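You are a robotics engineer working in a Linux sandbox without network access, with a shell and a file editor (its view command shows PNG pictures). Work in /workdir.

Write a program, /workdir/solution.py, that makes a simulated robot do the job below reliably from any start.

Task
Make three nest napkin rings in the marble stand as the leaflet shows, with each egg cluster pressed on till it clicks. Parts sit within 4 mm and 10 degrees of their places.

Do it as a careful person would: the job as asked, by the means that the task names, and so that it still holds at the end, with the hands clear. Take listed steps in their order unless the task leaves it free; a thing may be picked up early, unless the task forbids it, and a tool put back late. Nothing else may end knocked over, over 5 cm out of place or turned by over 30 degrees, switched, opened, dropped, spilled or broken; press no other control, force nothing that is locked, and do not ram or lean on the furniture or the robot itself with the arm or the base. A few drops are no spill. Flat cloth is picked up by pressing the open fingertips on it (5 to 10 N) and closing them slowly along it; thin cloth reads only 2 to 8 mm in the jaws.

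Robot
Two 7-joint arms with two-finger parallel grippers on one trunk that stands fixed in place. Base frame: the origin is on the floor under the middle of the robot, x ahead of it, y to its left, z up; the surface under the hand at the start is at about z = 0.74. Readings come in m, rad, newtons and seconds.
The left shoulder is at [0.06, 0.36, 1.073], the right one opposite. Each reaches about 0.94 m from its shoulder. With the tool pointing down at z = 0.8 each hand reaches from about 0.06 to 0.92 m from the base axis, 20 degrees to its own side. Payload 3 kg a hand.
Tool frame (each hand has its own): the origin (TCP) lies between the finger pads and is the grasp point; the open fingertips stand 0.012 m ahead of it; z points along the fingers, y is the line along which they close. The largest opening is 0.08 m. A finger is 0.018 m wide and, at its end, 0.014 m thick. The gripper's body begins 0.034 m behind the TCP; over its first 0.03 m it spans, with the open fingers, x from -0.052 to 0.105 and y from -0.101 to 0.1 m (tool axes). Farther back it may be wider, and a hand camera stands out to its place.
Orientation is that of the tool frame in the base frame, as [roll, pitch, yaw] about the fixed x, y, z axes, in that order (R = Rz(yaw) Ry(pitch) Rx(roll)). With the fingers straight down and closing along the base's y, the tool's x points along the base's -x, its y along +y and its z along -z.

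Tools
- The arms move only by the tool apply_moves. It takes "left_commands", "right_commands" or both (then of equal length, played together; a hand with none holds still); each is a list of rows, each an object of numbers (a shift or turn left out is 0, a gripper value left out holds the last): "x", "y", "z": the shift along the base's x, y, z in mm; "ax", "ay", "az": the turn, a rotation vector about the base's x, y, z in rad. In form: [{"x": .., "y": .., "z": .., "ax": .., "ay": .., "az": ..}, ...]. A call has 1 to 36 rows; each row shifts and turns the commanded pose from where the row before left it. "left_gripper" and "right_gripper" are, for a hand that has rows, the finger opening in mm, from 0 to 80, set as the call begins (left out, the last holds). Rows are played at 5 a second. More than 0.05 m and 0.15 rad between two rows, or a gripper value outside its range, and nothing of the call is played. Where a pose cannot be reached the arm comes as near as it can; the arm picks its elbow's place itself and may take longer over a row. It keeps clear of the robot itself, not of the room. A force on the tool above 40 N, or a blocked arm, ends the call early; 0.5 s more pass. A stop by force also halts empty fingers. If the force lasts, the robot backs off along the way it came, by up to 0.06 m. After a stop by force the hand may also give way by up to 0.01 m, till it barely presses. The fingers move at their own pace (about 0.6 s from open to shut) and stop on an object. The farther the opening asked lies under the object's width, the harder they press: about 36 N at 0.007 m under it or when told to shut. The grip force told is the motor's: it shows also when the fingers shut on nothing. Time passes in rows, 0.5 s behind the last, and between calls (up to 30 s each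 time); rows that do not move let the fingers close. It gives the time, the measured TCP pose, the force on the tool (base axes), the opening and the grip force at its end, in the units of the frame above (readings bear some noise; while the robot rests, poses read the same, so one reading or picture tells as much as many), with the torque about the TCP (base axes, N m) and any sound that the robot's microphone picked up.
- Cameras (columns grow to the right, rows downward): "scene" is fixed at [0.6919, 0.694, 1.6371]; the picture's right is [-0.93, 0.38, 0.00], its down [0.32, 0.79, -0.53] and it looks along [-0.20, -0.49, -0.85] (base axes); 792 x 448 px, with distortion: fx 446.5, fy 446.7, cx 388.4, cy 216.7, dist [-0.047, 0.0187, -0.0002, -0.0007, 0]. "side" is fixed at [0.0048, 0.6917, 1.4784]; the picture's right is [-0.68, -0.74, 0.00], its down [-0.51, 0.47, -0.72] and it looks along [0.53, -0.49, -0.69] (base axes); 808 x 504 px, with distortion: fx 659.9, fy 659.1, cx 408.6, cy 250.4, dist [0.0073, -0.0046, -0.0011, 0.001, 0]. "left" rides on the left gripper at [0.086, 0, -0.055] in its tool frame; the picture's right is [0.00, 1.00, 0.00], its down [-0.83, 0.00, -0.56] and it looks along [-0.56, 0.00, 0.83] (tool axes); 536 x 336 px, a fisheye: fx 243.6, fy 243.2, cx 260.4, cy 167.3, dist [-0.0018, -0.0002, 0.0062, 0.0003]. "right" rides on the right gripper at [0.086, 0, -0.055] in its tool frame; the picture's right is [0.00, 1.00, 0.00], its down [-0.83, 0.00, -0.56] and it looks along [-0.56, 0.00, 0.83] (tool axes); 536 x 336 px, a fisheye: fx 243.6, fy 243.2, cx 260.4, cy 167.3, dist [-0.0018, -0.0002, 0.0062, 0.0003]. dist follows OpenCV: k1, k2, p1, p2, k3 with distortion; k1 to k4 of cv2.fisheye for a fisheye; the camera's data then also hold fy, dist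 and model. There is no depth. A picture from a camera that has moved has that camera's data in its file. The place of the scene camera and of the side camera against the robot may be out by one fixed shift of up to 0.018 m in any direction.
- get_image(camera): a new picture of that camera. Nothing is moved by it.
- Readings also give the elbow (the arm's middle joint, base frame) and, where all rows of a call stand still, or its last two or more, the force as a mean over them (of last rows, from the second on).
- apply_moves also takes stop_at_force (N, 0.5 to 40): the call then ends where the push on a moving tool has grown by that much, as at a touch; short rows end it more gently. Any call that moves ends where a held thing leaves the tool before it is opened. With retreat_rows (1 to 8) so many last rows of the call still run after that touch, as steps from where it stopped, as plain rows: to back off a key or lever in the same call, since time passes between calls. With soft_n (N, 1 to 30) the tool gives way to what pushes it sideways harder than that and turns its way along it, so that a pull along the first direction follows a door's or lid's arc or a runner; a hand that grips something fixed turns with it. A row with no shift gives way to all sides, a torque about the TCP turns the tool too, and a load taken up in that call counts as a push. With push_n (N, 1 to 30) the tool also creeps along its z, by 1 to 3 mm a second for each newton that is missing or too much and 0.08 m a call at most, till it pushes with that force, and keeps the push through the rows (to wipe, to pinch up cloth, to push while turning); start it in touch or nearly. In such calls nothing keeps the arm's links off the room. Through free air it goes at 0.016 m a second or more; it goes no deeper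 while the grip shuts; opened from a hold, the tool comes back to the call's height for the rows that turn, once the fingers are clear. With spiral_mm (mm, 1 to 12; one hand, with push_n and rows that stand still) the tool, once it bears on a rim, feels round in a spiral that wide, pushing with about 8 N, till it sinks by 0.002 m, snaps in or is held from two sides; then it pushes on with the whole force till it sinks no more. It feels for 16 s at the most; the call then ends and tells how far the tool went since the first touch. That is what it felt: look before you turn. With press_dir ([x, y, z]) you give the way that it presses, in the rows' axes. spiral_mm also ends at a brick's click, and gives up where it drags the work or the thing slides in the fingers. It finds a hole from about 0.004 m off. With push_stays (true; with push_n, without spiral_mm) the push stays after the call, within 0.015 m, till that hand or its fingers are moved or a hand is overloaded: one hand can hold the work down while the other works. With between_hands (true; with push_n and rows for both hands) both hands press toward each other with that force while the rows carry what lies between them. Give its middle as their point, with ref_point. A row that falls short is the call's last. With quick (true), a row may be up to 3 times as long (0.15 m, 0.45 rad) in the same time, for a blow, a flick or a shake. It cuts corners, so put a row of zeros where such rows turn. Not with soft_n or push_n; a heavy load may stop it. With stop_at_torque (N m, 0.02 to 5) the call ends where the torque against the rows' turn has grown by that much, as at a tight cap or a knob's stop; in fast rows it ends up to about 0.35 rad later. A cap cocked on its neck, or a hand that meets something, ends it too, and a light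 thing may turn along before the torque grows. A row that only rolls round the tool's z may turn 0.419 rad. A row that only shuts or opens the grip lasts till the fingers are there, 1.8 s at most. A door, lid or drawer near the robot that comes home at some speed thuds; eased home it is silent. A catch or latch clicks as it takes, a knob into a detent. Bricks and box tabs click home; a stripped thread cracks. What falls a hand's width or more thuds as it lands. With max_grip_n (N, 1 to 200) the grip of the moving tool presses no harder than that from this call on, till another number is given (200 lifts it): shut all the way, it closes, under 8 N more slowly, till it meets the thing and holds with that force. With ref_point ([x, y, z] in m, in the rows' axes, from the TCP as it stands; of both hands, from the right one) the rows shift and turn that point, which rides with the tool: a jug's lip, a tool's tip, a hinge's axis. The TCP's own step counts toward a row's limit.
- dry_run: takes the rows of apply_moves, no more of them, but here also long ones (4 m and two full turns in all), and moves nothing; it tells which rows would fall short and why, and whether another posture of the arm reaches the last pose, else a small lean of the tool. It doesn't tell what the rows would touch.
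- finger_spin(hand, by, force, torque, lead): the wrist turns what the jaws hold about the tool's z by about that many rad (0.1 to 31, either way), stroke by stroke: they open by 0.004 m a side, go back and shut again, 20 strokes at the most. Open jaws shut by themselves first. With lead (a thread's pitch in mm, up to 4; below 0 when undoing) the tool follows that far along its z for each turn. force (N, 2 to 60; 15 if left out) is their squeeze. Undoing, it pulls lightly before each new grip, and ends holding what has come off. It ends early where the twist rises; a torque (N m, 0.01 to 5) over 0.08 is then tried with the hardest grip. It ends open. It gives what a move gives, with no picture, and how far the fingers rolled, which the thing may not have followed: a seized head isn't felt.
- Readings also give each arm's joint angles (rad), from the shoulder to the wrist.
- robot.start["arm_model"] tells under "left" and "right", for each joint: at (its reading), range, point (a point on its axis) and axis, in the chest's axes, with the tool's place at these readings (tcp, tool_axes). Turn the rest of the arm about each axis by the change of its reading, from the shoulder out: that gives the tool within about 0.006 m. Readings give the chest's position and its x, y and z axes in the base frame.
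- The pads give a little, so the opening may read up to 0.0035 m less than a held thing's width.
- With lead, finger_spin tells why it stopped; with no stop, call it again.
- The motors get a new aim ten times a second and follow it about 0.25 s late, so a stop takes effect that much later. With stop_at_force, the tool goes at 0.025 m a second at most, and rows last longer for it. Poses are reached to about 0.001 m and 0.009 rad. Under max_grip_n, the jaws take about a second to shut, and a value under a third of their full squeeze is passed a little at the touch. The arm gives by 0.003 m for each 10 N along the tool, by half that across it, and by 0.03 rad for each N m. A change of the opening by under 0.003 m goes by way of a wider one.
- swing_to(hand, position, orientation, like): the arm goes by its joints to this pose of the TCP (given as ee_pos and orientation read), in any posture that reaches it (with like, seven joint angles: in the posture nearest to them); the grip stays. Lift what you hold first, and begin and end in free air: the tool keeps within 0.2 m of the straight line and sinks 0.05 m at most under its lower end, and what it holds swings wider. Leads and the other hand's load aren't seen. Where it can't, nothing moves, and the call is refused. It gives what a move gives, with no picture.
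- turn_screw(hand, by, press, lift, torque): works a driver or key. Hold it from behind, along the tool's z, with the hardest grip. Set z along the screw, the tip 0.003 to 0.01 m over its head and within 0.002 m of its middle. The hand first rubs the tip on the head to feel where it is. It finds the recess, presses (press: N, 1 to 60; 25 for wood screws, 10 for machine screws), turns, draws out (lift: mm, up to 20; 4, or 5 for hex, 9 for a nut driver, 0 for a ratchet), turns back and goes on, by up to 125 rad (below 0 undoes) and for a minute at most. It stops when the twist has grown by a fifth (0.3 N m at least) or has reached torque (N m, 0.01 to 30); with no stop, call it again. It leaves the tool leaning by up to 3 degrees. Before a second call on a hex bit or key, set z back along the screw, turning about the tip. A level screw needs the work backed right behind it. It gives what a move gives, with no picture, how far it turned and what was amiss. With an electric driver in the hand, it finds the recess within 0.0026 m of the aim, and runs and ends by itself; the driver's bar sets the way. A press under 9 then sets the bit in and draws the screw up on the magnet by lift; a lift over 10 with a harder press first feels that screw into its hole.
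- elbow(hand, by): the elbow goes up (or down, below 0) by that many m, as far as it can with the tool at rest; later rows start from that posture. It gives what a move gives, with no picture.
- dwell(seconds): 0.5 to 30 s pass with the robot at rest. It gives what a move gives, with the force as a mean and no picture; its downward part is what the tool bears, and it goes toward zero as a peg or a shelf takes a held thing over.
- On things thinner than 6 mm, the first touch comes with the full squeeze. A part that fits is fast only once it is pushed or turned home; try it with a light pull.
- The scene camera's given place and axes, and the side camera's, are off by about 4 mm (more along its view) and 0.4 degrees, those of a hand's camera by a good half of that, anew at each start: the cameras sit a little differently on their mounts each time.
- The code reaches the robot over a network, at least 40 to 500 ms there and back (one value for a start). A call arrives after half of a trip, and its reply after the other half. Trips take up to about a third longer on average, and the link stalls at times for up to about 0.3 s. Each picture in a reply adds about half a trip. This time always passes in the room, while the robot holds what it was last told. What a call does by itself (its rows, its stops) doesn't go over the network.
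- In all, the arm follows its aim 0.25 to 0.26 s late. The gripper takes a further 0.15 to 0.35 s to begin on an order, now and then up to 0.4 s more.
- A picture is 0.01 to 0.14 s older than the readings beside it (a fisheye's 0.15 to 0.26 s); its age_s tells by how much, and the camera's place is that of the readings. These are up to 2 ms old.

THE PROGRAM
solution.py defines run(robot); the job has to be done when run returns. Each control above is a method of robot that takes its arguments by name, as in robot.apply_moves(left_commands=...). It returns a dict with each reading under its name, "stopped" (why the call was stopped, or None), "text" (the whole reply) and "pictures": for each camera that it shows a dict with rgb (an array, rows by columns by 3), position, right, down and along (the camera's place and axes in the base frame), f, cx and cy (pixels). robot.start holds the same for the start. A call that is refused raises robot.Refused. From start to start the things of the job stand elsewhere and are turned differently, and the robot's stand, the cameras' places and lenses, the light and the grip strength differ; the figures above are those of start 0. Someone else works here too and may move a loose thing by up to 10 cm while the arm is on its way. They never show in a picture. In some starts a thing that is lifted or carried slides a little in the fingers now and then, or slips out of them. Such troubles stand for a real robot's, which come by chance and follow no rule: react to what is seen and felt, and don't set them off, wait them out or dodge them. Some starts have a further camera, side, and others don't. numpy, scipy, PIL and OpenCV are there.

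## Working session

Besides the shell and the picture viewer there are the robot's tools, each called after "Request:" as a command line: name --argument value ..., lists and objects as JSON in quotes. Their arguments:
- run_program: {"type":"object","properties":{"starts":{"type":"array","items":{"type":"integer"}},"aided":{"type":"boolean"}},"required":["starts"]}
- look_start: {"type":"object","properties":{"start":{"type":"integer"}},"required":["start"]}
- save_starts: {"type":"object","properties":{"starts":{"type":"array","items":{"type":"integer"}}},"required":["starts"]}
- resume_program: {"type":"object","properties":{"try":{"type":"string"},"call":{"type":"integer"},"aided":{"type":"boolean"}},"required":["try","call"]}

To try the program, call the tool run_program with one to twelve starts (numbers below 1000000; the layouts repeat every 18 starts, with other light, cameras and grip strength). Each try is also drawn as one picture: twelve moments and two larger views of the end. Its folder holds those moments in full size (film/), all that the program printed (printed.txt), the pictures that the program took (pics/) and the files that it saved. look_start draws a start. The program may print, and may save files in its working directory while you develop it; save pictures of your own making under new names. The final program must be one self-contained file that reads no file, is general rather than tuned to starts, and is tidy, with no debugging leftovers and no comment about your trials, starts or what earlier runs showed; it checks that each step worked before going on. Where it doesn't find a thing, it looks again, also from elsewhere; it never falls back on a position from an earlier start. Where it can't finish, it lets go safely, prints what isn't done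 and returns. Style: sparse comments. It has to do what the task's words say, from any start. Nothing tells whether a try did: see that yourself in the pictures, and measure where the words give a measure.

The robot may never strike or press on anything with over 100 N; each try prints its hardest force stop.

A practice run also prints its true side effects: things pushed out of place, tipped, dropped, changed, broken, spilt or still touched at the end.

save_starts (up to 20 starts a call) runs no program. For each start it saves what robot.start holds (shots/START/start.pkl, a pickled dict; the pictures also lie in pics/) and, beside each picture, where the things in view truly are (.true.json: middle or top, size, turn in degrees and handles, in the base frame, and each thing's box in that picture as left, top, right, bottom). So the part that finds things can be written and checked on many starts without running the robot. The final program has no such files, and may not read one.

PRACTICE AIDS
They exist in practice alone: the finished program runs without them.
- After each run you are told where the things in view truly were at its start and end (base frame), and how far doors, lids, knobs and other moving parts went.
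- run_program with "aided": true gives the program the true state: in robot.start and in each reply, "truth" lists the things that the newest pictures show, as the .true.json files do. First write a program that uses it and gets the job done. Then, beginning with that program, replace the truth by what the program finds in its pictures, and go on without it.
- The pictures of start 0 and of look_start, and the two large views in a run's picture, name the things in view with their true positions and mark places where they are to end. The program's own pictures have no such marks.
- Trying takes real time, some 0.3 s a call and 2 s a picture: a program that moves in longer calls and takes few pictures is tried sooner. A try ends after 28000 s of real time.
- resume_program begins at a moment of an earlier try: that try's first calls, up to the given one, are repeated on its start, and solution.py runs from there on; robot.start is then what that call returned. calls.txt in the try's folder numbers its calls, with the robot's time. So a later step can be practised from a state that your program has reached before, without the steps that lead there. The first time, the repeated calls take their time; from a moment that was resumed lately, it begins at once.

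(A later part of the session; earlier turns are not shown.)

```bash
cd /workdir; cat src/g_job.py src/z_dev.py
```

```text
# The job.

RELAY_COST = 25.0


class Job:
    def __init__(self, robot):
        self.arms = [Arm(robot, "right"), Arm(robot, "left")]
        self.site = Site()
        self.surveys = 0

    def travel(self, arm, goal, gap=None, still=0):
        for other in self.arms:
            if other is not arm and self.site.stand:
                self.park(other)
        arm.travel(self.route(arm, goal), self.site.obstacles(), gap, still)

    def route(self, arm, goal):
        start = arm.aim
        for bend in self.site.bends(start.p, goal.p) if arm.load and apart(start.p, goal.p) > 60 else []:
            share = apart(start.p, bend) / (apart(start.p, bend) + apart(bend, goal.p))
            middle = arm.sweep(start, goal, [share])[0]
            middle = middle.shifted((bend - middle.p) * [1, 1, 0])
            if arm.strain(middle) < np.inf:
                return [middle, goal]
        return [goal]

    def park(self, arm):
        if np.linalg.norm(arm.pose.p - arm.rest.p) > 20:
            arm.travel([arm.rest], self.site.obstacles())

    def look_from(self, arm, tool, gap=None):
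        self.travel(arm, tool, gap, still=1)
        return arm.look()

    def survey(self):
        """Look the whole table over, each time from slightly different places."""
        shift, yaw, pitch = [(0, 0, 0), (35, 0.3, 0.3), (-35, -0.3, 0.3)][self.surveys % 3]
        self.surveys += 1
        stations = {"right": [(680, -170), (420, -170)], "left": [(420, 130), (645, 130), (645, 430), (420, 430)]}
        views = []
        for arm in self.arms:
            for x, y in stations[arm.side]:
                tool = level_tool(x - abs(shift), y + shift, 220, yaw, pitch if x < 500 else 0)
                views.append(self.look_from(arm, tool, 80))
            self.park(arm)
        self.site.update(views)

    def calibrate(self, arm):
        """Find how the camera sits on the hand, from views of the same things from several sides."""
        things = [(RINGS[count], self.site.pocket(i)) for i, count in enumerate(self.site.built)]
        things += [(part.shape, part.pose) for part in self.site.loose]
        places = np.array([pose.p for _, pose in things])
        obstacles = self.site.obstacles()

        def stations(spot):
            return [level_tool(*spot[:2], z, rad(yaw), rad(pitch)) for yaw, pitch, z in
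                    ((60, 0, 115), (30, -15, 135), (0, 0, 100), (-30, 20, 125), (-60, 0, 115))]

        spots = grid(0, 30).reshape(-1, 3)
        richness = np.exp(-(np.linalg.norm(spots[:, None] - places, axis=2) / 110) ** 2).sum(1)
        for spot in spots[np.argsort(-richness)]:
            if all(arm.strain(tool) < 8 and clearance(tool, 80, obstacles) > 12 for tool in stations(spot)):
                break
        views = []
        for tool in stations(spot):
            views.append(self.look_from(arm, tool, 80))
            self.site.verify(views[-1])
        for radius, swing in ((14, 0.1), (4, 0.02)):
            groups = []
            for shape, pose in things:
                matches = [locate(shape, pose, view, radius, swing) for view in views
                           if np.linalg.norm(view.camera.p - pose.p) < 300]
                groups.append([match for match in matches if match and match.score > 0.3])
            groups = [group for group in groups if len(group) > 2]
            if not groups:
                raise Setback(f"nothing showed to check the {arm.side} camera by")
            calibrate(arm.mount, groups)
            things = [(group[0].shape, Pose(np.mean([match.pose.p for match in group], axis=0), group[0].pose.R))
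                      for group in groups]
        arm.calibrated = True

    def best_seat(self, arm, shape, hold, opening, index):
        """The cost and the pose for placing a part when the tool has the pose hold in its frame."""
        around = self.site.obstacles(index)
        return cheapest(self.site.seats(shape, index), lambda seat: arm.strain(seat @ hold),
                        lambda seat: arm.strain(seat @ hold) + crowding(seat @ hold, opening, around))

    def best_way(self, parts, index):
        """The cost, and the part, arm and grasp, for filling a place. One that needs a regrasp costs more."""
        def bound(way):
            part, arm, grasp = way
            return (arm.strain(part.pose @ grasp.tool) + grasp.cost + RELAY_COST * grasp.by_post
                    + 0.005 * np.linalg.norm(arm.pose.p - part.pose.p))

        def cost(way):
            part, arm, grasp = way
            taking = bound(way) + crowding(part.pose @ grasp.tool, grasp.opening, obstacles[id(part)])
            if taking == np.inf or grasp.by_post:
                return taking
            return taking + min(RELAY_COST, self.best_seat(arm, part.shape, grasp.closed, grasp.width + 14, index)[0])

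        obstacles = {id(part): self.site.obstacles(part) for part in parts}
        return cheapest([(part, arm, grasp) for part in parts for arm in self.arms for grasp in GRASPS[part.shape]], bound, cost)

    def choose(self, shape, index, only=None):
        needed = sum(count <= PARTS.index(shape) for count in self.site.built)
        cost, way = self.best_way([only] if only else [part for part in self.site.loose if part.shape is shape][:needed], index)
        if cost == np.inf:
            raise Setback(f"no {shape.name} was found within reach")
        return way

    def fetch(self, shape, index):
        """Pick up a part; gives the arm that holds it."""
        part, arm, grasp = self.choose(shape, index)
        for _ in range(3):
            if not arm.calibrated:
                self.calibrate(arm)
            above = (part.pose @ grasp.tool).raised(50 if shape is HOOP else 42)
            view = self.look_from(arm, above, grasp.opening)
            match = locate(shape, part.pose, view, 14, 0.25)
            if not match or match.score < 0.3:
                raise Setback(f"the {shape.name} is no longer where it was")
            part.pose = match.pose
            self.site.verify(view)
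            tool = part.pose @ grasp.tool
            if tool.angle_to(above) < 0.3 and crowding(tool, grasp.opening, self.site.obstacles(part)) < np.inf:
                self.grip(arm, part, grasp)
                return arm
            _, arm, grasp = self.choose(shape, index, part)
        raise Setback(f"no way to grasp the {shape.name} was found")

    def grip(self, arm, part, grasp):
        shape, tool = part.shape, part.pose @ grasp.tool
        arm.glide(tool.at_height(arm.aim.p[2]))
        if arm.feel(tool.p[2], 4, 3.0):
            if arm.pose.p[2] > tool.p[2] + 3:
                raise Setback(f"the fingers met something beside the {shape.name}")
            arm.rise(1.2)
        arm.close()
        if abs(arm.gap - grasp.width) > 3:
            arm.open(grasp.opening)
            raise Setback(f"the fingers didn't get hold of the {shape.name}")
        nominal = grasp.closed.inverse()
        along_pads = arm.pose.local(part.pose.p) - nominal.p
        arm.load, arm.grasp, arm.held = shape, grasp, nominal.shifted(along_pads * [1, 0, 1])
        self.site.loose.remove(part)
        arm.rise(12)

    def check_load(self, arm, view):
        """Measure how the part sits in the fingers, and keep it out of the view's other measurements."""
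        match = locate_held(arm.load, view.tool @ arm.held, view)
        if match.edge > 0.25:
            arm.held = view.tool.inverse() @ match.pose
        view.hide((view.tool @ arm.held).world(arm.load.hull))
        return match.edge > 0.25

    def put_down(self, arm, index):
        """Put the held part on a free spot from which it can go to its place."""
        shape, grasp, obstacles = arm.load, arm.grasp, self.site.obstacles()
        yaw = (arm.pose @ arm.held).yaw
        choices = []
        for spot in self.site.free_spots():
            for angle in rad(np.arange(0, 360, 45)):
                pose = Pose(spot, spin(yaw + angle))
                tool = pose @ grasp.closed
                cost = arm.strain(tool) + crowding(tool, grasp.opening, obstacles)
                if cost < np.inf:
                    onward = self.best_way([SimpleNamespace(shape=shape, pose=pose)], index)[0]
                    if onward < RELAY_COST:
                        choices.append((cost + onward + abs(wrap(angle)), pose))
            if len(choices) > 5:
                break
        if not choices:
            raise Setback(f"there is no free spot for the {shape.name}")
        pose = min(choices, key=lambda choice: choice[0])[1]
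        self.check_load(arm, self.look_from(arm, pose.raised(35) @ arm.held.inverse()))
        tool = pose @ arm.held.inverse()
        arm.glide(tool.raised(12))
        arm.feel(tool.p[2] - 6, 3, 1.5)
        arm.open(grasp.opening)
        arm.glide(arm.aim.at_height(shape.height + 30))
        self.site.loose.insert(0, SimpleNamespace(shape=shape, pose=pose, score=1.0))

    def insert(self, arm, index):
        """Put the held part in its place. Tells whether the way it is held allowed that."""
        shape, grasp, ring = arm.load, arm.grasp, RINGS[self.site.built[index]]
        for attempt in range(4):
            pocket = self.site.pocket(index)
            cost, seat = self.best_seat(arm, shape, arm.held.inverse(), grasp.width + 14, index)
            if grasp.by_post or cost == np.inf:
                return False
            tool = seat.at_height(ring.top + 18) @ arm.held.inverse()
            aside = tool.R[:, 1] * (24 if shape in (HOOP, FERN) else 0) * (-1) ** attempt
            view = self.look_from(arm, tool.shifted(aside).raised(8 * (shape is not HOOP)))
            if not self.check_load(arm, view) or (view.tool @ arm.held).tilt > 0.2:
                return False
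            match = locate(ring, pocket, view, 9, 0.04)
            if not match or match.score < 0.3:
                raise Setback("the stand is no longer where it was")
            self.site.stand = self.site.stand.shifted(match.pose.p - pocket.p)
            if shape is HOOP:
                self.site.stand = self.site.stand.turned(wrap(match.pose.yaw - pocket.yaw))
                seat = seat.turned(wrap(match.pose.yaw - pocket.yaw))
            seat = seat.shifted(match.pose.p - pocket.p)
            if self.lower(arm, seat, ring.top):
                arm.open(grasp.width + 14)
                arm.rise(45, still=1)
                self.check_seat(arm, shape, seat)
                self.site.built[index] += 1
                return True
            arm.rise(15)
        return False

    def lower(self, arm, seat, rim):
        """Feel the held part past the rim of its pocket or the tip of its post, and home."""
        shape, tool = arm.load, seat @ arm.held.inverse()
        entry, home = rim - seat.p[2], tool.p[2]
        arm.glide(tool.raised(entry + 8))
        for offset in (0, 0, 0.6, -0.6) if shape is HOOP else (0, 0):
            arm.glide(tool.shifted(seat.R[:, 1] * offset).raised(entry + 4))
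            touched = arm.feel(home - 5, 4, 1.2)
            clicked = "heard: snap" in arm.text
            if shape in (HOOP, EGGS) and (clicked or arm.pose.p[2] < home + entry - 2):
                arm.feel(home - 7, 12 if shape is EGGS else 8, 1.0)
                clicked |= "heard: snap" in arm.text
            if clicked if shape is EGGS else touched and abs(arm.pose.p[2] - home) < 3.5:
                return True
            arm.glide(arm.aim.at_height(home + entry + 4))
        return False

    def check_seat(self, arm, shape, seat):
        """Look whether the part has stayed in its place, and turn a fern that lies askew."""
        for attempt in range(3):
            match = locate(shape, seat, arm.look(), 6, 0.3)
            if not match or match.score < 0.3:
                if attempt == 2:
                    raise Setback(f"the {shape.name} didn't stay in its place")
                arm.glide(arm.aim.raised(10).turned(-0.3 * np.sign(arm.twist(arm.aim)[0])), still=1)
            elif shape is FERN and seat.angle_to(match.pose) > rad(3.5) and attempt < 2:
                tool = Pose(seat.p, match.pose.R) @ arm.grasp.closed
                arm.glide(tool.at_height(arm.aim.p[2]))
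                arm.feel(tool.p[2], 3, 3.0)
                arm.close()
                arm.glide((seat @ arm.grasp.closed).at_height(arm.aim.p[2]), still=1)
                arm.open(arm.grasp.width + 14)
                arm.rise(45, still=1)
            else:
                return

    def step(self, shape, index):
        arm = self.fetch(shape, index)
        if not self.insert(arm, index):
            self.put_down(arm, index)

    def work(self):
        for arm in self.arms:
            if arm.load:
                self.put_down(arm, self.site.built.index(min(self.site.built)))
        self.survey()
        for level, shape in enumerate(PARTS):
            while level in self.site.built:
                self.step(shape, self.site.built.index(level))


def run(robot):
    job = Job(robot)
    for _ in range(7):
        try:
            job.work()
            break
        except Setback as setback:
            print(setback)
    for arm in job.arms:
        job.park(arm)


# ---- development tail ----
import pickle, time, traceback, sys
np.set_printoptions(precision=1, suppress=True, linewidth=220)
_LOG = open('log.txt', 'w'); _SHOTS = []; _ST = {'n': 0, 'clock': 0, 'truth': None}
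def _log(*a):
    print(f"[{_ST['n']} {_ST['clock']:.0f}s]", *a, file=_LOG, flush=True)
def _pp(p): return f"{p.p} yaw {np.degrees(p.yaw):.1f} tilt {np.degrees(p.tilt):.1f}"
def _tp(p): return f"{p.p} yaw {np.degrees(Pose(R=p.R @ DOWN).yaw):.1f} tilt {180 - np.degrees(p.tilt):.1f}"
class _Robot:
    def __init__(s, r): s.r = r; s.start = r.start; s.Refused = r.Refused
    def __getattr__(s, k):
        f = getattr(s.r, k)
        def g(**kw):
            _ST['n'] += 1
            o = f(**kw); _ST['clock'] = o.get('clock', _ST['clock']) or _ST['clock']
            if o.get('truth'): _ST['truth'] = o['truth']
            if k == 'apply_moves':
                side = 'left' if 'left_commands' in kw else 'right'
                rows = kw[side + '_commands']
                extra = [l[:220] for l in o['text'].split('\n') if l.strip() and not l.startswith(('left_', 'right_', 'chest', 'clock', 'stopped', 'truth', side + ' joints allow', 'left joints', 'right joints'))]
                _log('   ', side[0], len(rows), np.array([sum(r.get(c, 0) for r in rows) for c in 'xyz']), {a: b for a, b in kw.items() if 'commands' not in a},
                     '->', np.array(o[side + '_ee_pos']) * 1000, 'gap', round(o[side + '_finger_gap'] * 1000, 1), 'F', o[side + '_wrist_force'], (o['stopped'] or '')[:200], extra or '')
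            return o
        return g
def _wrap(owner, name, after):
    f = owner[name] if isinstance(owner, dict) else getattr(owner, name)
    def g(*a, **k):
        r = f(*a, **k)
        try: after(r, *a, **k)
        except Exception: _log('DEVERR', traceback.format_exc()[-300:])
        return r
    if isinstance(owner, dict): owner[name] = g
    else: setattr(owner, name, g)
def _shot(view, arm):
    view.no = len(_SHOTS)
    _SHOTS.append(dict(cam=view.data, gap=view.gap, mount=arm.mount.copy(), tone=arm.tone, side=arm.side, call=_ST['n'], fits=[], truth=_ST['truth'],
                       load=arm.load and arm.load.name, held=arm.load and (arm.held.p, arm.held.R)))
    _log('look', view.no, arm.side, _tp(view.tool), 'bias', arm.bias.p, np.degrees(between(np.eye(3), arm.bias.R)))
def _name(s): return getattr(s, 'name', None) or f'ring{len(s.parts)}'
def _fit(m, shape, guess, view, *a, **k):
    if m: _SHOTS[view.no]['fits'].append((_name(shape), m.pose.p, m.pose.R, m.score))
    if sys._getframe(2).f_code.co_name not in ('confirm', 'calibrate', '<listcomp>'):
        _log('fit', _name(shape), m and f"{_pp(m.pose)} off {view.tool.R.T @ (m.pose.p - guess.p)} rot {np.degrees(view.tool.R.T @ between(guess.R, m.pose.R))} score {m.score:.2f} e {m.edge:.2f} c {m.colour:.2f} n {len(m.points)}")
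_wrap(Arm, 'look', _shot); _wrap(globals(), 'locate', _fit); _wrap(globals(), 'locate_held', _fit)
_wrap(globals(), 'calibrate', lambda r, m, g: _log('calibrate', np.round(m, 2).tolist(), [(_name(x[0].shape), len(x)) for x in g]))
_wrap(Site, 'update', lambda r, s, v: _log('site stand', _pp(s.stand), 'leaflet', _pp(s.leaflet), *[f"\n      {p.shape.name} {_pp(p.pose)} {p.score:.2f}" for p in s.loose]))
_wrap(Job, 'choose', lambda r, *a: _log('CHOOSE', r[0].shape.name, _pp(r[0].pose), r[1].side, 'post' * r[2].by_post, _tp(r[0].pose @ r[2].tool)))
_wrap(Job, 'lower', lambda r, j, arm, seat, rim: (_log('LOWER', arm.load.name, r, (arm.pose @ arm.held).p - seat.p), r or print('miss', arm.load.name, _ST['n'])))
_wrap(Job, 'put_down', lambda r, *a: (_log('PUT DOWN'), print('put down', _ST['n'])))
_wrap(Setback, '__init__', lambda r, s, *a: _log('SETBACK', *a))
_run = run
def run(robot):
    t0 = time.process_time()
    try: _run(_Robot(robot))
    except Exception:
        _log(traceback.format_exc()); print(traceback.format_exc()[-500:])
    finally:
        pickle.dump(_SHOTS, open('shots.pkl', 'wb'))
        print('calls', _ST['n'], 'pics', len(_SHOTS), 'clock', _ST['clock'], 'cpu', round(time.process_time() - t0))
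```

```bash
cd /workdir; cat tmp/stray.py; cat tmp/st.py; cat tmp/stray_tail.py; cat tmp/hoop_tail.py; cat tmp/ed.py; cat tmp/sh.py; cat tmp/dev.py
```

```text
from st import *
import time
from multiprocessing import Pool
COL={HOOP:'pale',FERN:'green',NEST:'brown',EGGS:'shell'}
def attitudes(shape):
    step=rad(30 if shape is EGGS else 15)
    for tilt in np.arange(0,(rad(75) if shape is FERN else np.pi)+0.01,step):
        for azimuth in np.linspace(0,2*np.pi,max(1,round(2*np.pi*np.sin(tilt)/step)),endpoint=False):
            for roll in np.arange(0,shape.period-0.01,step) if shape.period else [0]:
                yield spin(azimuth)@turn([tilt,0,0])@spin(roll)
def body(shape):
    x,y,z=np.mgrid[-52:53:1.,-52:53:1.,0.5:67:1.]
    p=np.stack([x,y,z],-1)[shape.inside(x,y,z)]
    keep=[0]; d=np.linalg.norm(p-p[0],axis=1)
    for _ in range(63):
        keep.append(d.argmax()); d=np.minimum(d,np.linalg.norm(p-p[keep[-1]],axis=1))
    return p[keep]
def spread(view):
    a=np.arange(8)*np.pi/4
    return np.array([cv2.GaussianBlur(cv2.dilate(np.float32(view.grain@[np.cos(b),np.sin(b)])*view.clear,np.ones((SP,SP))),(0,0),1.2) for b in a])
SP=5
def refine_m(shape,pose,views,freedom):
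    frame=Pose(pose.world(shape.hull.mean(0))); total=np.zeros(6)
    for reach in (5,4,3,2,1.5):
        rows=[]
        for view in views:
            outline=visible(shape,pose,view)
            if len(outline)<12: continue
            points=pose.world(outline[:,:3]); uv,normals=view.normals(points,outline[:,3:]@pose.R.T)
            targets,weights=view.edges(uv,normals,reach)
            pull=np.stack([((view.project(points+0.1*axis)-uv)*normals).sum(1)*10 for axis in frame.R.T],1)
            rows.append(np.c_[((targets-uv)*normals).sum(1),weights,np.c_[pull,np.cross(frame.local(points),pull)]*freedom])
        if not rows: break
        r=np.vstack(rows); miss,weights,effect=r[:,0],r[:,1],r[:,2:]
        step=np.zeros(6)
        for _ in range(4):
            trust=weights/(1+((miss-effect@step)/(reach/3))**2)
            step=np.linalg.solve(effect.T@(effect*trust[:,None])+np.eye(6),effect.T@(trust*miss)-total)
        total+=step
        pose=frame@Pose(step[:3]*freedom[:3],turn(step[3:]*freedom[3:]))@frame.inverse()@pose
    return pose
def find(shape,views,place,stand,built,known):
    B=body(shape); mid=B.mean(0); B=B-mid
    step=2.5; origin=np.array([place[0]-125,place[1]-125,0.]); G=origin+np.moveaxis(np.mgrid[0:100,0:100,0:64],0,-1)*step
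    vol=np.zeros(G.shape[:3],np.float32)
    for v in views:
        own=v.colours[COL[shape]].copy(); e=2*own-1
        for sh,p in known:
            if sh is shape or (shape in (HOOP,EGGS) and sh not in (FERN,NEST)):
                m=cv2.dilate(v.shadow(p.world(sh.hull)),np.ones((5,5)))>0; e[m]=np.minimum(e[m],0)
        vol+=lookup(np.float32(e*v.clear),v.project(G))/len(views)
    L=stand.local(G[:,:,0]); H=np.where((abs(L[...,0])<147)&(abs(L[...,1])<29),22.,0)
    for x,c in zip(STAND.pockets,built):
        if c==PARTS.index(shape) and c: H[length(L[...,0]-x,L[...,1])<9]=SEAT[shape]
    t=np.arange(-60,61,2.5); XY=np.array([(x,y) for x in t for y in t if length(x,y)<=60]); cell=np.int32(np.round((XY+125)/step))
    fields=[spread(v) for v in views]; cands=[]
    for R in attitudes(shape):
        P=B@R.T; ij=np.int32(np.round(P[:,:2]/step)); flat=(cell@[100,1])[:,None]+ij@[100,1]
        z=(H.ravel()[flat]-P[:,2]).max(1)+0.8
        k=np.clip(np.int32((z[:,None]+P[:,2])/step+0.5),0,63)
        c=vol.ravel()[flat*64+k].mean(1); top=np.argsort(-c)[:40]
        cands.append((c[top[0]],R,np.c_[XY[top]+place[:2],z[top]],c[top]))
    cands.sort(key=lambda x:-x[0]); found=[]
    for _,R,C,c in cands[:300]:
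        pose=Pose(C[0]-R@mid,R); e=np.zeros(len(C))
        for v,f in zip(views,fields):
            o=visible(shape,pose,v); n=max(len(o),40)
            if len(o)<5: continue
            pts=pose.world(o[:,:3]); nor=v.normals(pts,o[:,3:]@R.T)[1]; b=np.int32(np.round(np.arctan2(nor[:,1],nor[:,0])*8/np.pi))%8
            uv=np.int32(np.clip(v.project(pts+(C-C[0])[:,None])+0.5,0,[535,335])); e+=f[b,uv[...,1],uv[...,0]].sum(1)/n/len(views)
        m=e+WC*c; i=m.argmax(); found.append((m[i],Pose(C[i]-R@mid,R)))
    found.sort(key=lambda x:-x[0]); res=[]
    for m,pose in found[:20]:
        fr=np.array([3,3,3,.1,.1,.1]) if shape is not FERN else np.array([3,3,3,.02,.02,.02])
        pose=refine_m(shape,pose,views,fr)
        if shape is FERN: pose=along_leaves(pose,views[0])
        res.append((np.mean([Match(shape,pose,v).score for v in views]),m,pose))
    return sorted(res,key=lambda x:-x[0])
WC=0.5
D=[x for x in strays() if x[2]['last']-x[2]['first']>1]
C0={HOOP:[0,0,33],FERN:[0,0,4.3],NEST:[0,0,6.9],EGGS:[0,0,12.7]}
def one(i):
    run,S,d=D[i]; shape=SH[d['shape']]; V=[view(s) for s in S[d['first']:d['last']]]; c=centre(d['truth']); stand=Pose(*d['stand'])
    known=[(STAND,stand)]+[(p,(stand@Pose([x,0,SEAT[p]]))) for x,n in zip(STAND.pockets,d['built']) for p in PARTS[:n]]
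    for t in S[d['first']]['truth']:
        if t['name'] in KIND and KIND[t['name']] is not STAND and np.linalg.norm(centre(t)-c)>8 and (t['foot_top_z'][0]<0.745): known.append(tpose(t))
    rng=np.random.default_rng(i); t0=time.time()
    r=find(shape,V,c+rng.normal(size=3)*12,stand,d['built'],known); s,m,p=r[0]
    other=[x for x in r if abs(x[2].tilt-p.tilt)>0.3 or np.linalg.norm(x[2].world(C0[shape])-p.world(C0[shape]))>8]
    print(i,d['tag'],len(V),'| err',(p.world(C0[shape])-c).round(0),'tilt',round(np.degrees(p.tilt)),'score %.2f coarse %.2f next %.2f'%(s,m,other[0][0] if other else 0),'%.0fs'%(time.time()-t0),flush=True)
    return i,draw(V[0],[(shape,p)],centre=V[0].project(c),half=60,sc=1.6)
if __name__=='__main__':
    sel=[int(a) for a in sys.argv[1:]] or range(len(D))
    out=Pool(2).map(one,sel,1); mont([o[1] for o in out],8,'/workdir/tmp/a.png',1,[str(o[0]) for o in out])
from sh import *
def strays():
    out=[]
    for run in sorted(os.path.basename(os.path.dirname(f)) for f in glob.glob('/workdir/runs/01[6-9]*/shots.pkl')):
        S=load(run)
        out+=[(run,S,s['stray']) for s in S if 'stray' in s]
    return out
import os
def centre(t): return np.array(t['centre'])*1000-[0,0,740]
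if __name__=='__main__':
    ims=[];lab=[]
    for i,(run,S,d) in enumerate(strays()):
        if d['last']<=d['first']: continue
        v=view(S[d['first']]); ims.append(draw(v,[],centre=v.project(centre(d['truth'])),half=60,sc=1.6)); lab.append(f"{i} {d['tag'][0]} {d['tag'].split(',t')[1]}")
    mont(ims,8,'/workdir/tmp/a.png',1,lab); print(len(ims))

class _Dropped(Exception): pass
def _experiment(robot):
    job = Job(robot); job.survey(); rng = np.random.default_rng(int(job.site.stand.p[0] * 100)); out = []
    names = {HOOP: 'steel hoop', FERN: 'fern sprig', NEST: 'twig nest', EGGS: 'egg cluster'}
    trig = {}; play = Arm.play; strays = []
    def dplay(arm, poses, gap=None, **o):
        if trig and arm.load and not o:
            for i, p in enumerate(poses):
                if i and apart((p @ arm.held).p, trig['at']) < trig['d']:
                    if i > 2: play(arm, poses[:i - 1])
                    w = arm.grasp.width; arm.load = None; trig['where'] = (p @ arm.held).p
                    rest = poses[max(i - 2, 0):i + 1]
                    play(arm, rest + rest[-1:] * 3, w + 8)
                    raise _Dropped()
        play(arm, poses, gap, **o)
    Arm.play = dplay
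    obst = Site.obstacles
    Site.obstacles = lambda s, but=None: np.vstack([obst(s, but)] + strays)
    plan = [[(HOOP, 0, 0), (HOOP, 1, 0), (HOOP, 2, 0), (FERN, 0, 1), (FERN, 1, 0), (FERN, 2, 0), (NEST, 1, 1), (NEST, 2, 0), (EGGS, 2, 1), (EGGS, 2, 1), (NEST, 0, 1), (EGGS, 1, 1)],
            [(HOOP, 0, 1), (HOOP, 2, 1), (HOOP, 1, 0), (FERN, 1, 1), (FERN, 1, 1), (NEST, 1, 1), (EGGS, 1, 1)]][int(rng.random() < 0.4)]
    for shape, index, drop in plan:
        for attempt in range(3):
            trig.clear(); before = job.site.built[index]
            try:
                if drop: trig.update(at=job.site.pocket(index).p, d=max(rng.uniform(0, 70), 3 if shape in (NEST, EGGS) else 27))
                job.step(shape, index)
                if job.site.built[index] > before: break
            except _Dropped:
                at, d = trig['where'], trig['d']; trig.clear()
                arm = max(job.arms, key=lambda a: np.linalg.norm(a.pose.p - a.rest.p))
                arm.glide(arm.aim.at_height(170), gap=80, still=3); arm.look()
                known = [p.pose.p for p in job.site.loose] + [s.mean(0) for s in strays] + [job.site.pocket(i).p for i, c in enumerate(job.site.built) if c > PARTS.index(shape)]
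                T = [t for t in _ST['truth'] if t['name'] == names[shape] and min([apart(np.array(t['centre']) * 1000, k) for k in known] + [99]) > 9]
                if not T: out.append(shape.name[0] + '?'); break
                t = min(T, key=lambda t: apart(np.array(t['centre']) * 1000, at)); c = np.array(t['centre']) * 1000 - [0, 0, 740]
                strays.append(c + dots(circle(26, 0, 12), circle(26, 20, 12), circle(26, -10, 12)))
                l = job.site.pocket(index).local(c); first = len(_SHOTS)
                spot = c + rng.normal(size=3) * 10
                for yaw, pitch, z in ((65, 0, 135), (20, 20, 135), (-20, -12, 150), (-65, 0, 135), (120, 0, 135), (-120, 0, 135)):
                    tool = level_tool(*spot[:2], z, rad(yaw), rad(pitch))
                    if arm.strain(tool) < 8 and clearance(tool, 80, job.site.obstacles()) > 12: job.look_from(arm, tool, 80)
                out.append(f"{shape.name[0]}:d{d:.0f},h{at[2]:.0f},t{t['tilt']},y{l[1]:.0f},z{t['foot_top_z'][0] * 1000 - 740:.0f}")
                _SHOTS[first - 1]['stray'] = dict(shape=shape.name, truth=t, first=first, last=len(_SHOTS), at=at, index=index, built=list(job.site.built), stand=(job.site.stand.p, job.site.stand.R), tag=out[-1])
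                _log('STRAY', out[-1], first, len(_SHOTS))
                break
            except Setback as e:
                out.append(str(e)[:24].replace(' ', '_')); trig.clear()
                for arm in job.arms:
                    if arm.load: arm.open(70)
                try: job.survey()
                except Setback: pass
    print(' '.join(out))
    job.survey()
_run = _experiment

class _Dropped(Exception): pass
def _experiment(robot):
    job = Job(robot); job.survey(); rng = np.random.default_rng(int(job.site.stand.p[0] * 100)); out = []
    trig = {}; play = Arm.play; strays = []; shape = HOOP
    def dplay(arm, poses, gap=None, **o):
        if trig and arm.load and not o:
            for i, p in enumerate(poses):
                if i > 3 and apart((p @ arm.held).p, trig['at']) < trig['d']:
                    if i > 4: play(arm, poses[:i - 3])
                    w = arm.grasp.width; arm.load = None; trig['where'] = (p @ arm.held).p
                    rest = poses[i - 4:i + 4]
                    play(arm, rest + rest[-1:] * 2, w + 4)
                    raise _Dropped()
        play(arm, poses, gap, **o)
    Arm.play = dplay
    obst = Site.obstacles
    Site.obstacles = lambda s, but=None: np.vstack([obst(s, but)] + strays)
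    for index in range(3):
        for attempt in range(4):
            trig.clear()
            try:
                arm = job.fetch(shape, index); at = job.site.pocket(index).p
                if arm.grasp.by_post: job.put_down(arm, index); continue
                trig.update(at=at, d=rng.uniform(30, 75) if rng.random() < 0.6 else max(rng.uniform(0.3, 0.8) * apart(arm.pose.p, at), 40))
                if job.insert(arm, index): break
                trig.clear(); job.put_down(arm, index)
            except _Dropped:
                at, d = trig['where'], trig['d']; trig.clear()
                arm.glide(arm.aim.at_height(170), gap=80, still=3); arm.look()
                known = [p.pose.p for p in job.site.loose] + [s.mean(0) for s in strays] + [job.site.pocket(i).p for i, c in enumerate(job.site.built) if c]
                T = [t for t in _ST['truth'] if t['name'] == 'steel hoop' and min([apart(np.array(t['centre']) * 1000, k) for k in known] + [99]) > 9]
                if not T: out.append('?'); break
                t = min(T, key=lambda t: apart(np.array(t['centre']) * 1000, at)); c = np.array(t['centre']) * 1000 - [0, 0, 740]
                l = job.site.pocket(index).local(c); first = len(_SHOTS)
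                out.append(f"h:d{d:.0f},h{at[2]:.0f},t{t['tilt']},y{l[1]:.0f},z{c[2]:.0f}")
                if t['tilt'] < 3 and c[2] < 36:
                    job.site.loose.insert(0, SimpleNamespace(shape=HOOP, pose=Pose([c[0], c[1], 0], spin(rad(t['yaw']))), score=1)); continue
                strays.append(c + dots(circle(30, 0, 12), circle(30, 25, 12), circle(30, -10, 12)))
                spot = c + rng.normal(size=3) * 10
                for yaw, pitch, z in ((65, 0, 135), (20, 20, 135), (-20, -12, 150), (-65, 0, 135), (120, 0, 135), (-120, 0, 135)):
                    tool = level_tool(*spot[:2], z, rad(yaw), rad(pitch))
                    if arm.strain(tool) < 8 and clearance(tool, 80, job.site.obstacles()) > 12: job.look_from(arm, tool, 80)
                _SHOTS[first - 1]['stray'] = dict(shape=shape.name, truth=t, first=first, last=len(_SHOTS), at=at, index=index, built=list(job.site.built), stand=(job.site.stand.p, job.site.stand.R), tag=out[-1])
                _log('STRAY', out[-1], first, len(_SHOTS))
                break
            except Setback as e:
                out.append(str(e)[:24].replace(' ', '_')); trig.clear()
                for arm in job.arms:
                    if arm.load: arm.open(70)
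                try: job.survey()
                except Setback: pass
                break
    print(' '.join(out))
    job.survey()
_run = _experiment
def edit(f,*pairs):
    f='/workdir/src/'+f; s=open(f).read()
    for a,b in pairs:
        assert a in s,(f,a)
        s=s.replace(a,b)
    open(f,'w').write(s)
def span(f,a,b,new):
    f='/workdir/src/'+f; s=open(f).read(); i=s.index(a); j=s.index(b,i+1) if b else len(s); open(f,'w').write(s[:i]+new+s[j:])
from dev import *
SH={s.name:s for s in (*PARTS,STAND,LEAFLET)}; SH.update({f'ring{i}':r for i,r in enumerate(RINGS)})
def load(run): return pickle.load(open(f'/workdir/runs/{run}/shots.pkl','rb'))
def view(s): return View(s['cam'],s['gap'],s['mount'].copy(),s.get('tone'))
def fits(s): return [(SH[n],Pose(p,R)) for n,p,R,sc in s['fits']]
if __name__=='__main__':
    ims=[];lab=[]; half=int(sys.argv[1]); sc=float(sys.argv[2]); cols=int(sys.argv[3])
    for a in sys.argv[4:]:
        run,ks=a.split(':'); S=load(run)
        for k in ks.split(','):
            raw=k.endswith('r'); s=S[int(k.rstrip('r'))]; v=view(s); F=fits(s)
            c=v.project(F[0][1].world(F[0][0].hull.mean(0))) if F else np.array([260.,168])
            ims.append(draw(v,[] if raw else F,centre=c,half=half,sc=sc)); lab.append(k)
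    mont(ims,cols,'/workdir/tmp/a.png',1,lab)
import sys,pickle,glob,json,types
sys.path.insert(0,'/workdir/tmp')
from mont import mont
src=''.join(open(f).read() for f in sorted(glob.glob('/workdir/src/[a-y]_*.py')))
open('/workdir/tmp/sol.py','w').write(src)
from sol import *
import sol
from cam import truth
np.set_printoptions(precision=2,suppress=True,linewidth=220)
KIND={'steel hoop':HOOP,'fern sprig':FERN,'twig nest':NEST,'egg cluster':EGGS,'marble stand':STAND,'leaflet':LEAFLET}
def tpose(t):
    k=KIND[t['name']]; a=rad(t['yaw']); p=np.array([t['centre'][0]*1000,t['centre'][1]*1000,0.])
    if k is EGGS: p-=2.0*np.array([np.cos(a),np.sin(a),0])
    if k is LEAFLET: a+=np.pi/2; p-=96.5*np.array([np.cos(a),np.sin(a),0])
    return k,Pose(p,spin(a))
def M0(): return np.r_[np.zeros(6),740.]
def things(i): return [tpose(t) for t in truth(i%18) if t['name'] in KIND]
def draw(v,items,centre=None,half=62,sc=3):
    uvs=[v.project(p.world(visible(k,p,v)[:,:3])) for k,p in items]
    im=np.ascontiguousarray(np.uint8(255*(v.rgb[:,:,::-1]/255)**0.75)); c=np.zeros(2); off=0
    im[v.clear==0]=im[v.clear==0]//2+np.uint8([60,0,0])
    if half:
        c=np.round(v.project(items[0][1].p+[0,0,getattr(items[0][0],'height',0)/2]) if centre is None else centre); off=half
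        im=cv2.getRectSubPix(im,(2*half+1,2*half+1),(float(c[0]),float(c[1])))
    im=cv2.resize(im,None,fx=sc,fy=sc,interpolation=cv2.INTER_CUBIC)
    for uv in uvs:
        for p in (uv-c+off+0.5)*sc-0.5: cv2.circle(im,tuple(np.int32(np.round(p*4))),2,(0,255,255),-1,cv2.LINE_AA,2)
    return im
```

```bash
cd /workdir; ls runs; ls tmp; cat tmp/surv.py; cat tmp/det.py
```

```text
002_start5
003_start5
004_start5
005_start18
005_start19
005_start20
005_start21
005_start22
005_start23
006_start5
007_start20
007_start23
008_start24
008_start25
008_start26
008_start27
008_start28
008_start29
008_start30
008_start31
008_start32
008_start33
008_start34
008_start35
009_start24
009_start25
009_start27
010_start24
010_start25
010_start27
011_start19
011_start20
011_start22
011_start26
011_start28
011_start29
011_start30
011_start31
011_start32
011_start33
011_start34
011_start35
012_start18
012_start21
012_start23
013_start21
014_start21
015_start21
016_start18
016_start19
016_start20
016_start21
016_start22
016_start23
016_start24
016_start25
017_start22
018_start26
018_start27
018_start28
018_start30
018_start31
018_start32
018_start33
018_start34
a.png
b.png
base.py
cal.py
cam.py
col.py
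det.py
dev.py
drop_tail.py
e1.py
e2.py
e3.py
ed.py
elbow_tail.py
err.py
fit.py
geo.py
hoop_tail.py
lay.py
m1.py
mont.py
moved.py
ortho.py
plan.py
q.py
reach_tail.py
scenes0.png
scenes1.png
sh.py
sol.py
st.py
stray.py
stray_tail.py
surv.py
t1.py
t2.py
t3.py
t4.py
t5.py
t6.py
t7.py
t8.py
t9.py
# survey test set: (run, first shot index) groups of six views; evaluates Site.update against truth
from sh import *
import re,os,time
def surveys(run):
    S=load(run); out=[]; last=None
    for l in open(f'/workdir/runs/{run}/log.txt'):
        m=re.search(r'\] look (\d+) (\w+) \[([^\]]*)\]',l)
        if m: last=int(m.group(1))
        if '] site stand' in l or "wasn't found" in l: out.append(last)
    return S,out
def truth_of(S,k):
    T=[]
    for s in S[k-5:k+1][::-1]:
        for t in s['truth'] or []:
            if t['name'] in KIND and not any(u['name']==t['name'] and np.linalg.norm(np.subtract(u['centre'],t['centre']))<0.004 for u in T): T.append(t)
    return T
RUNS=sorted(os.path.basename(os.path.dirname(f)) for f in glob.glob('/workdir/runs/*/shots.pkl') if f.split('/')[3][:3]>='010')
if __name__=='__main__':
    for run in sys.argv[1:]:
        S,ks=surveys(run); n=int(run.split('start')[1]); T=things(n)
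        for k in ks[:1] if os.environ.get('FIRST') else ks:
            V=[view(s) for s in S[k-5:k+1]]
            t0=time.time()
            outline,st,lf=find_fixtures(V,[])
            ts=[p for s,p in T if s is STAND][0]; tl=[p for s,p in T if s is LEAFLET]
            print(run,k,'stand',[(round(apart(m.pose.p,ts.p)),round(m.score,2)) for m in st],'leaflet',[(np.round(tl[0].local(m.pose.p)[:2]).tolist() if tl else np.round(m.pose.p[:2]).tolist(),round(m.score,2)) for m in lf],round(time.time()-t0,1))
from surv import *
from multiprocessing import Pool
def one(run):
    S,ks=surveys(run); n=int(run.split('start')[1]); out=[]
    for k in ks[:3]:
        V=[view(s) for s in S[k-5:k+1]]; TT=truth_of(S,k); T=[tpose(t) for t in TT]
        site=Site(); t0=time.time()
        outline,st,lf=find_fixtures(V,[])
        ts=[p for s,p in T if s is STAND][0]; tl=[p for s,p in T if s is LEAFLET]
        msg=f"{run} {k} stand {apart(st[0].pose.p,ts.p):.0f} {st[0].score:.2f} leaflet {np.round(tl[0].local(lf[0].pose.p)[:2]) if tl else ''} {lf[0].score:.2f}"
        site.built=[sum(abs(t['centre'][2]-z)<0.004 and apart(np.array(t['centre'])*1000,(st[0].pose.turned(wrap(st[0].pose.yaw-rad(-60),np.pi)+rad(-60)-st[0].pose.yaw)@Pose([x,0,0])).p)<12 for t in TT for z in (.784,.803,.814,.825)) for x in STAND.pockets]
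        site.update(V); low=[]
        for t,(sh,p) in zip(TT,T):
            if sh in PARTS and t['foot_top_z'][0]<0.745:
                ms=[m for m in site.loose if m.shape is sh and apart(m.pose.p,p.p)<12]
                if not ms: msg+=f" | MISSED {sh.name} {p.p[:2]} tilt {t['tilt']}"
                else: low.append((round(ms[0].score,2),sh.name))
        for m in site.loose:
            if not any(sh is m.shape and apart(m.pose.p,p.p)<12 for sh,p in T): msg+=f" | FALSE {m.shape.name} {np.round(m.pose.p[:2])} {m.score:.2f}"
        out.append(msg+f" {sorted(low)[:2]} {time.time()-t0:.0f}s")
    return out
if __name__=='__main__':
    for o in Pool(2).imap(one,[r for r in RUNS if len(sys.argv)<2 or any(a in r for a in sys.argv[1:])]): print('\n'.join(o),flush=True)
```

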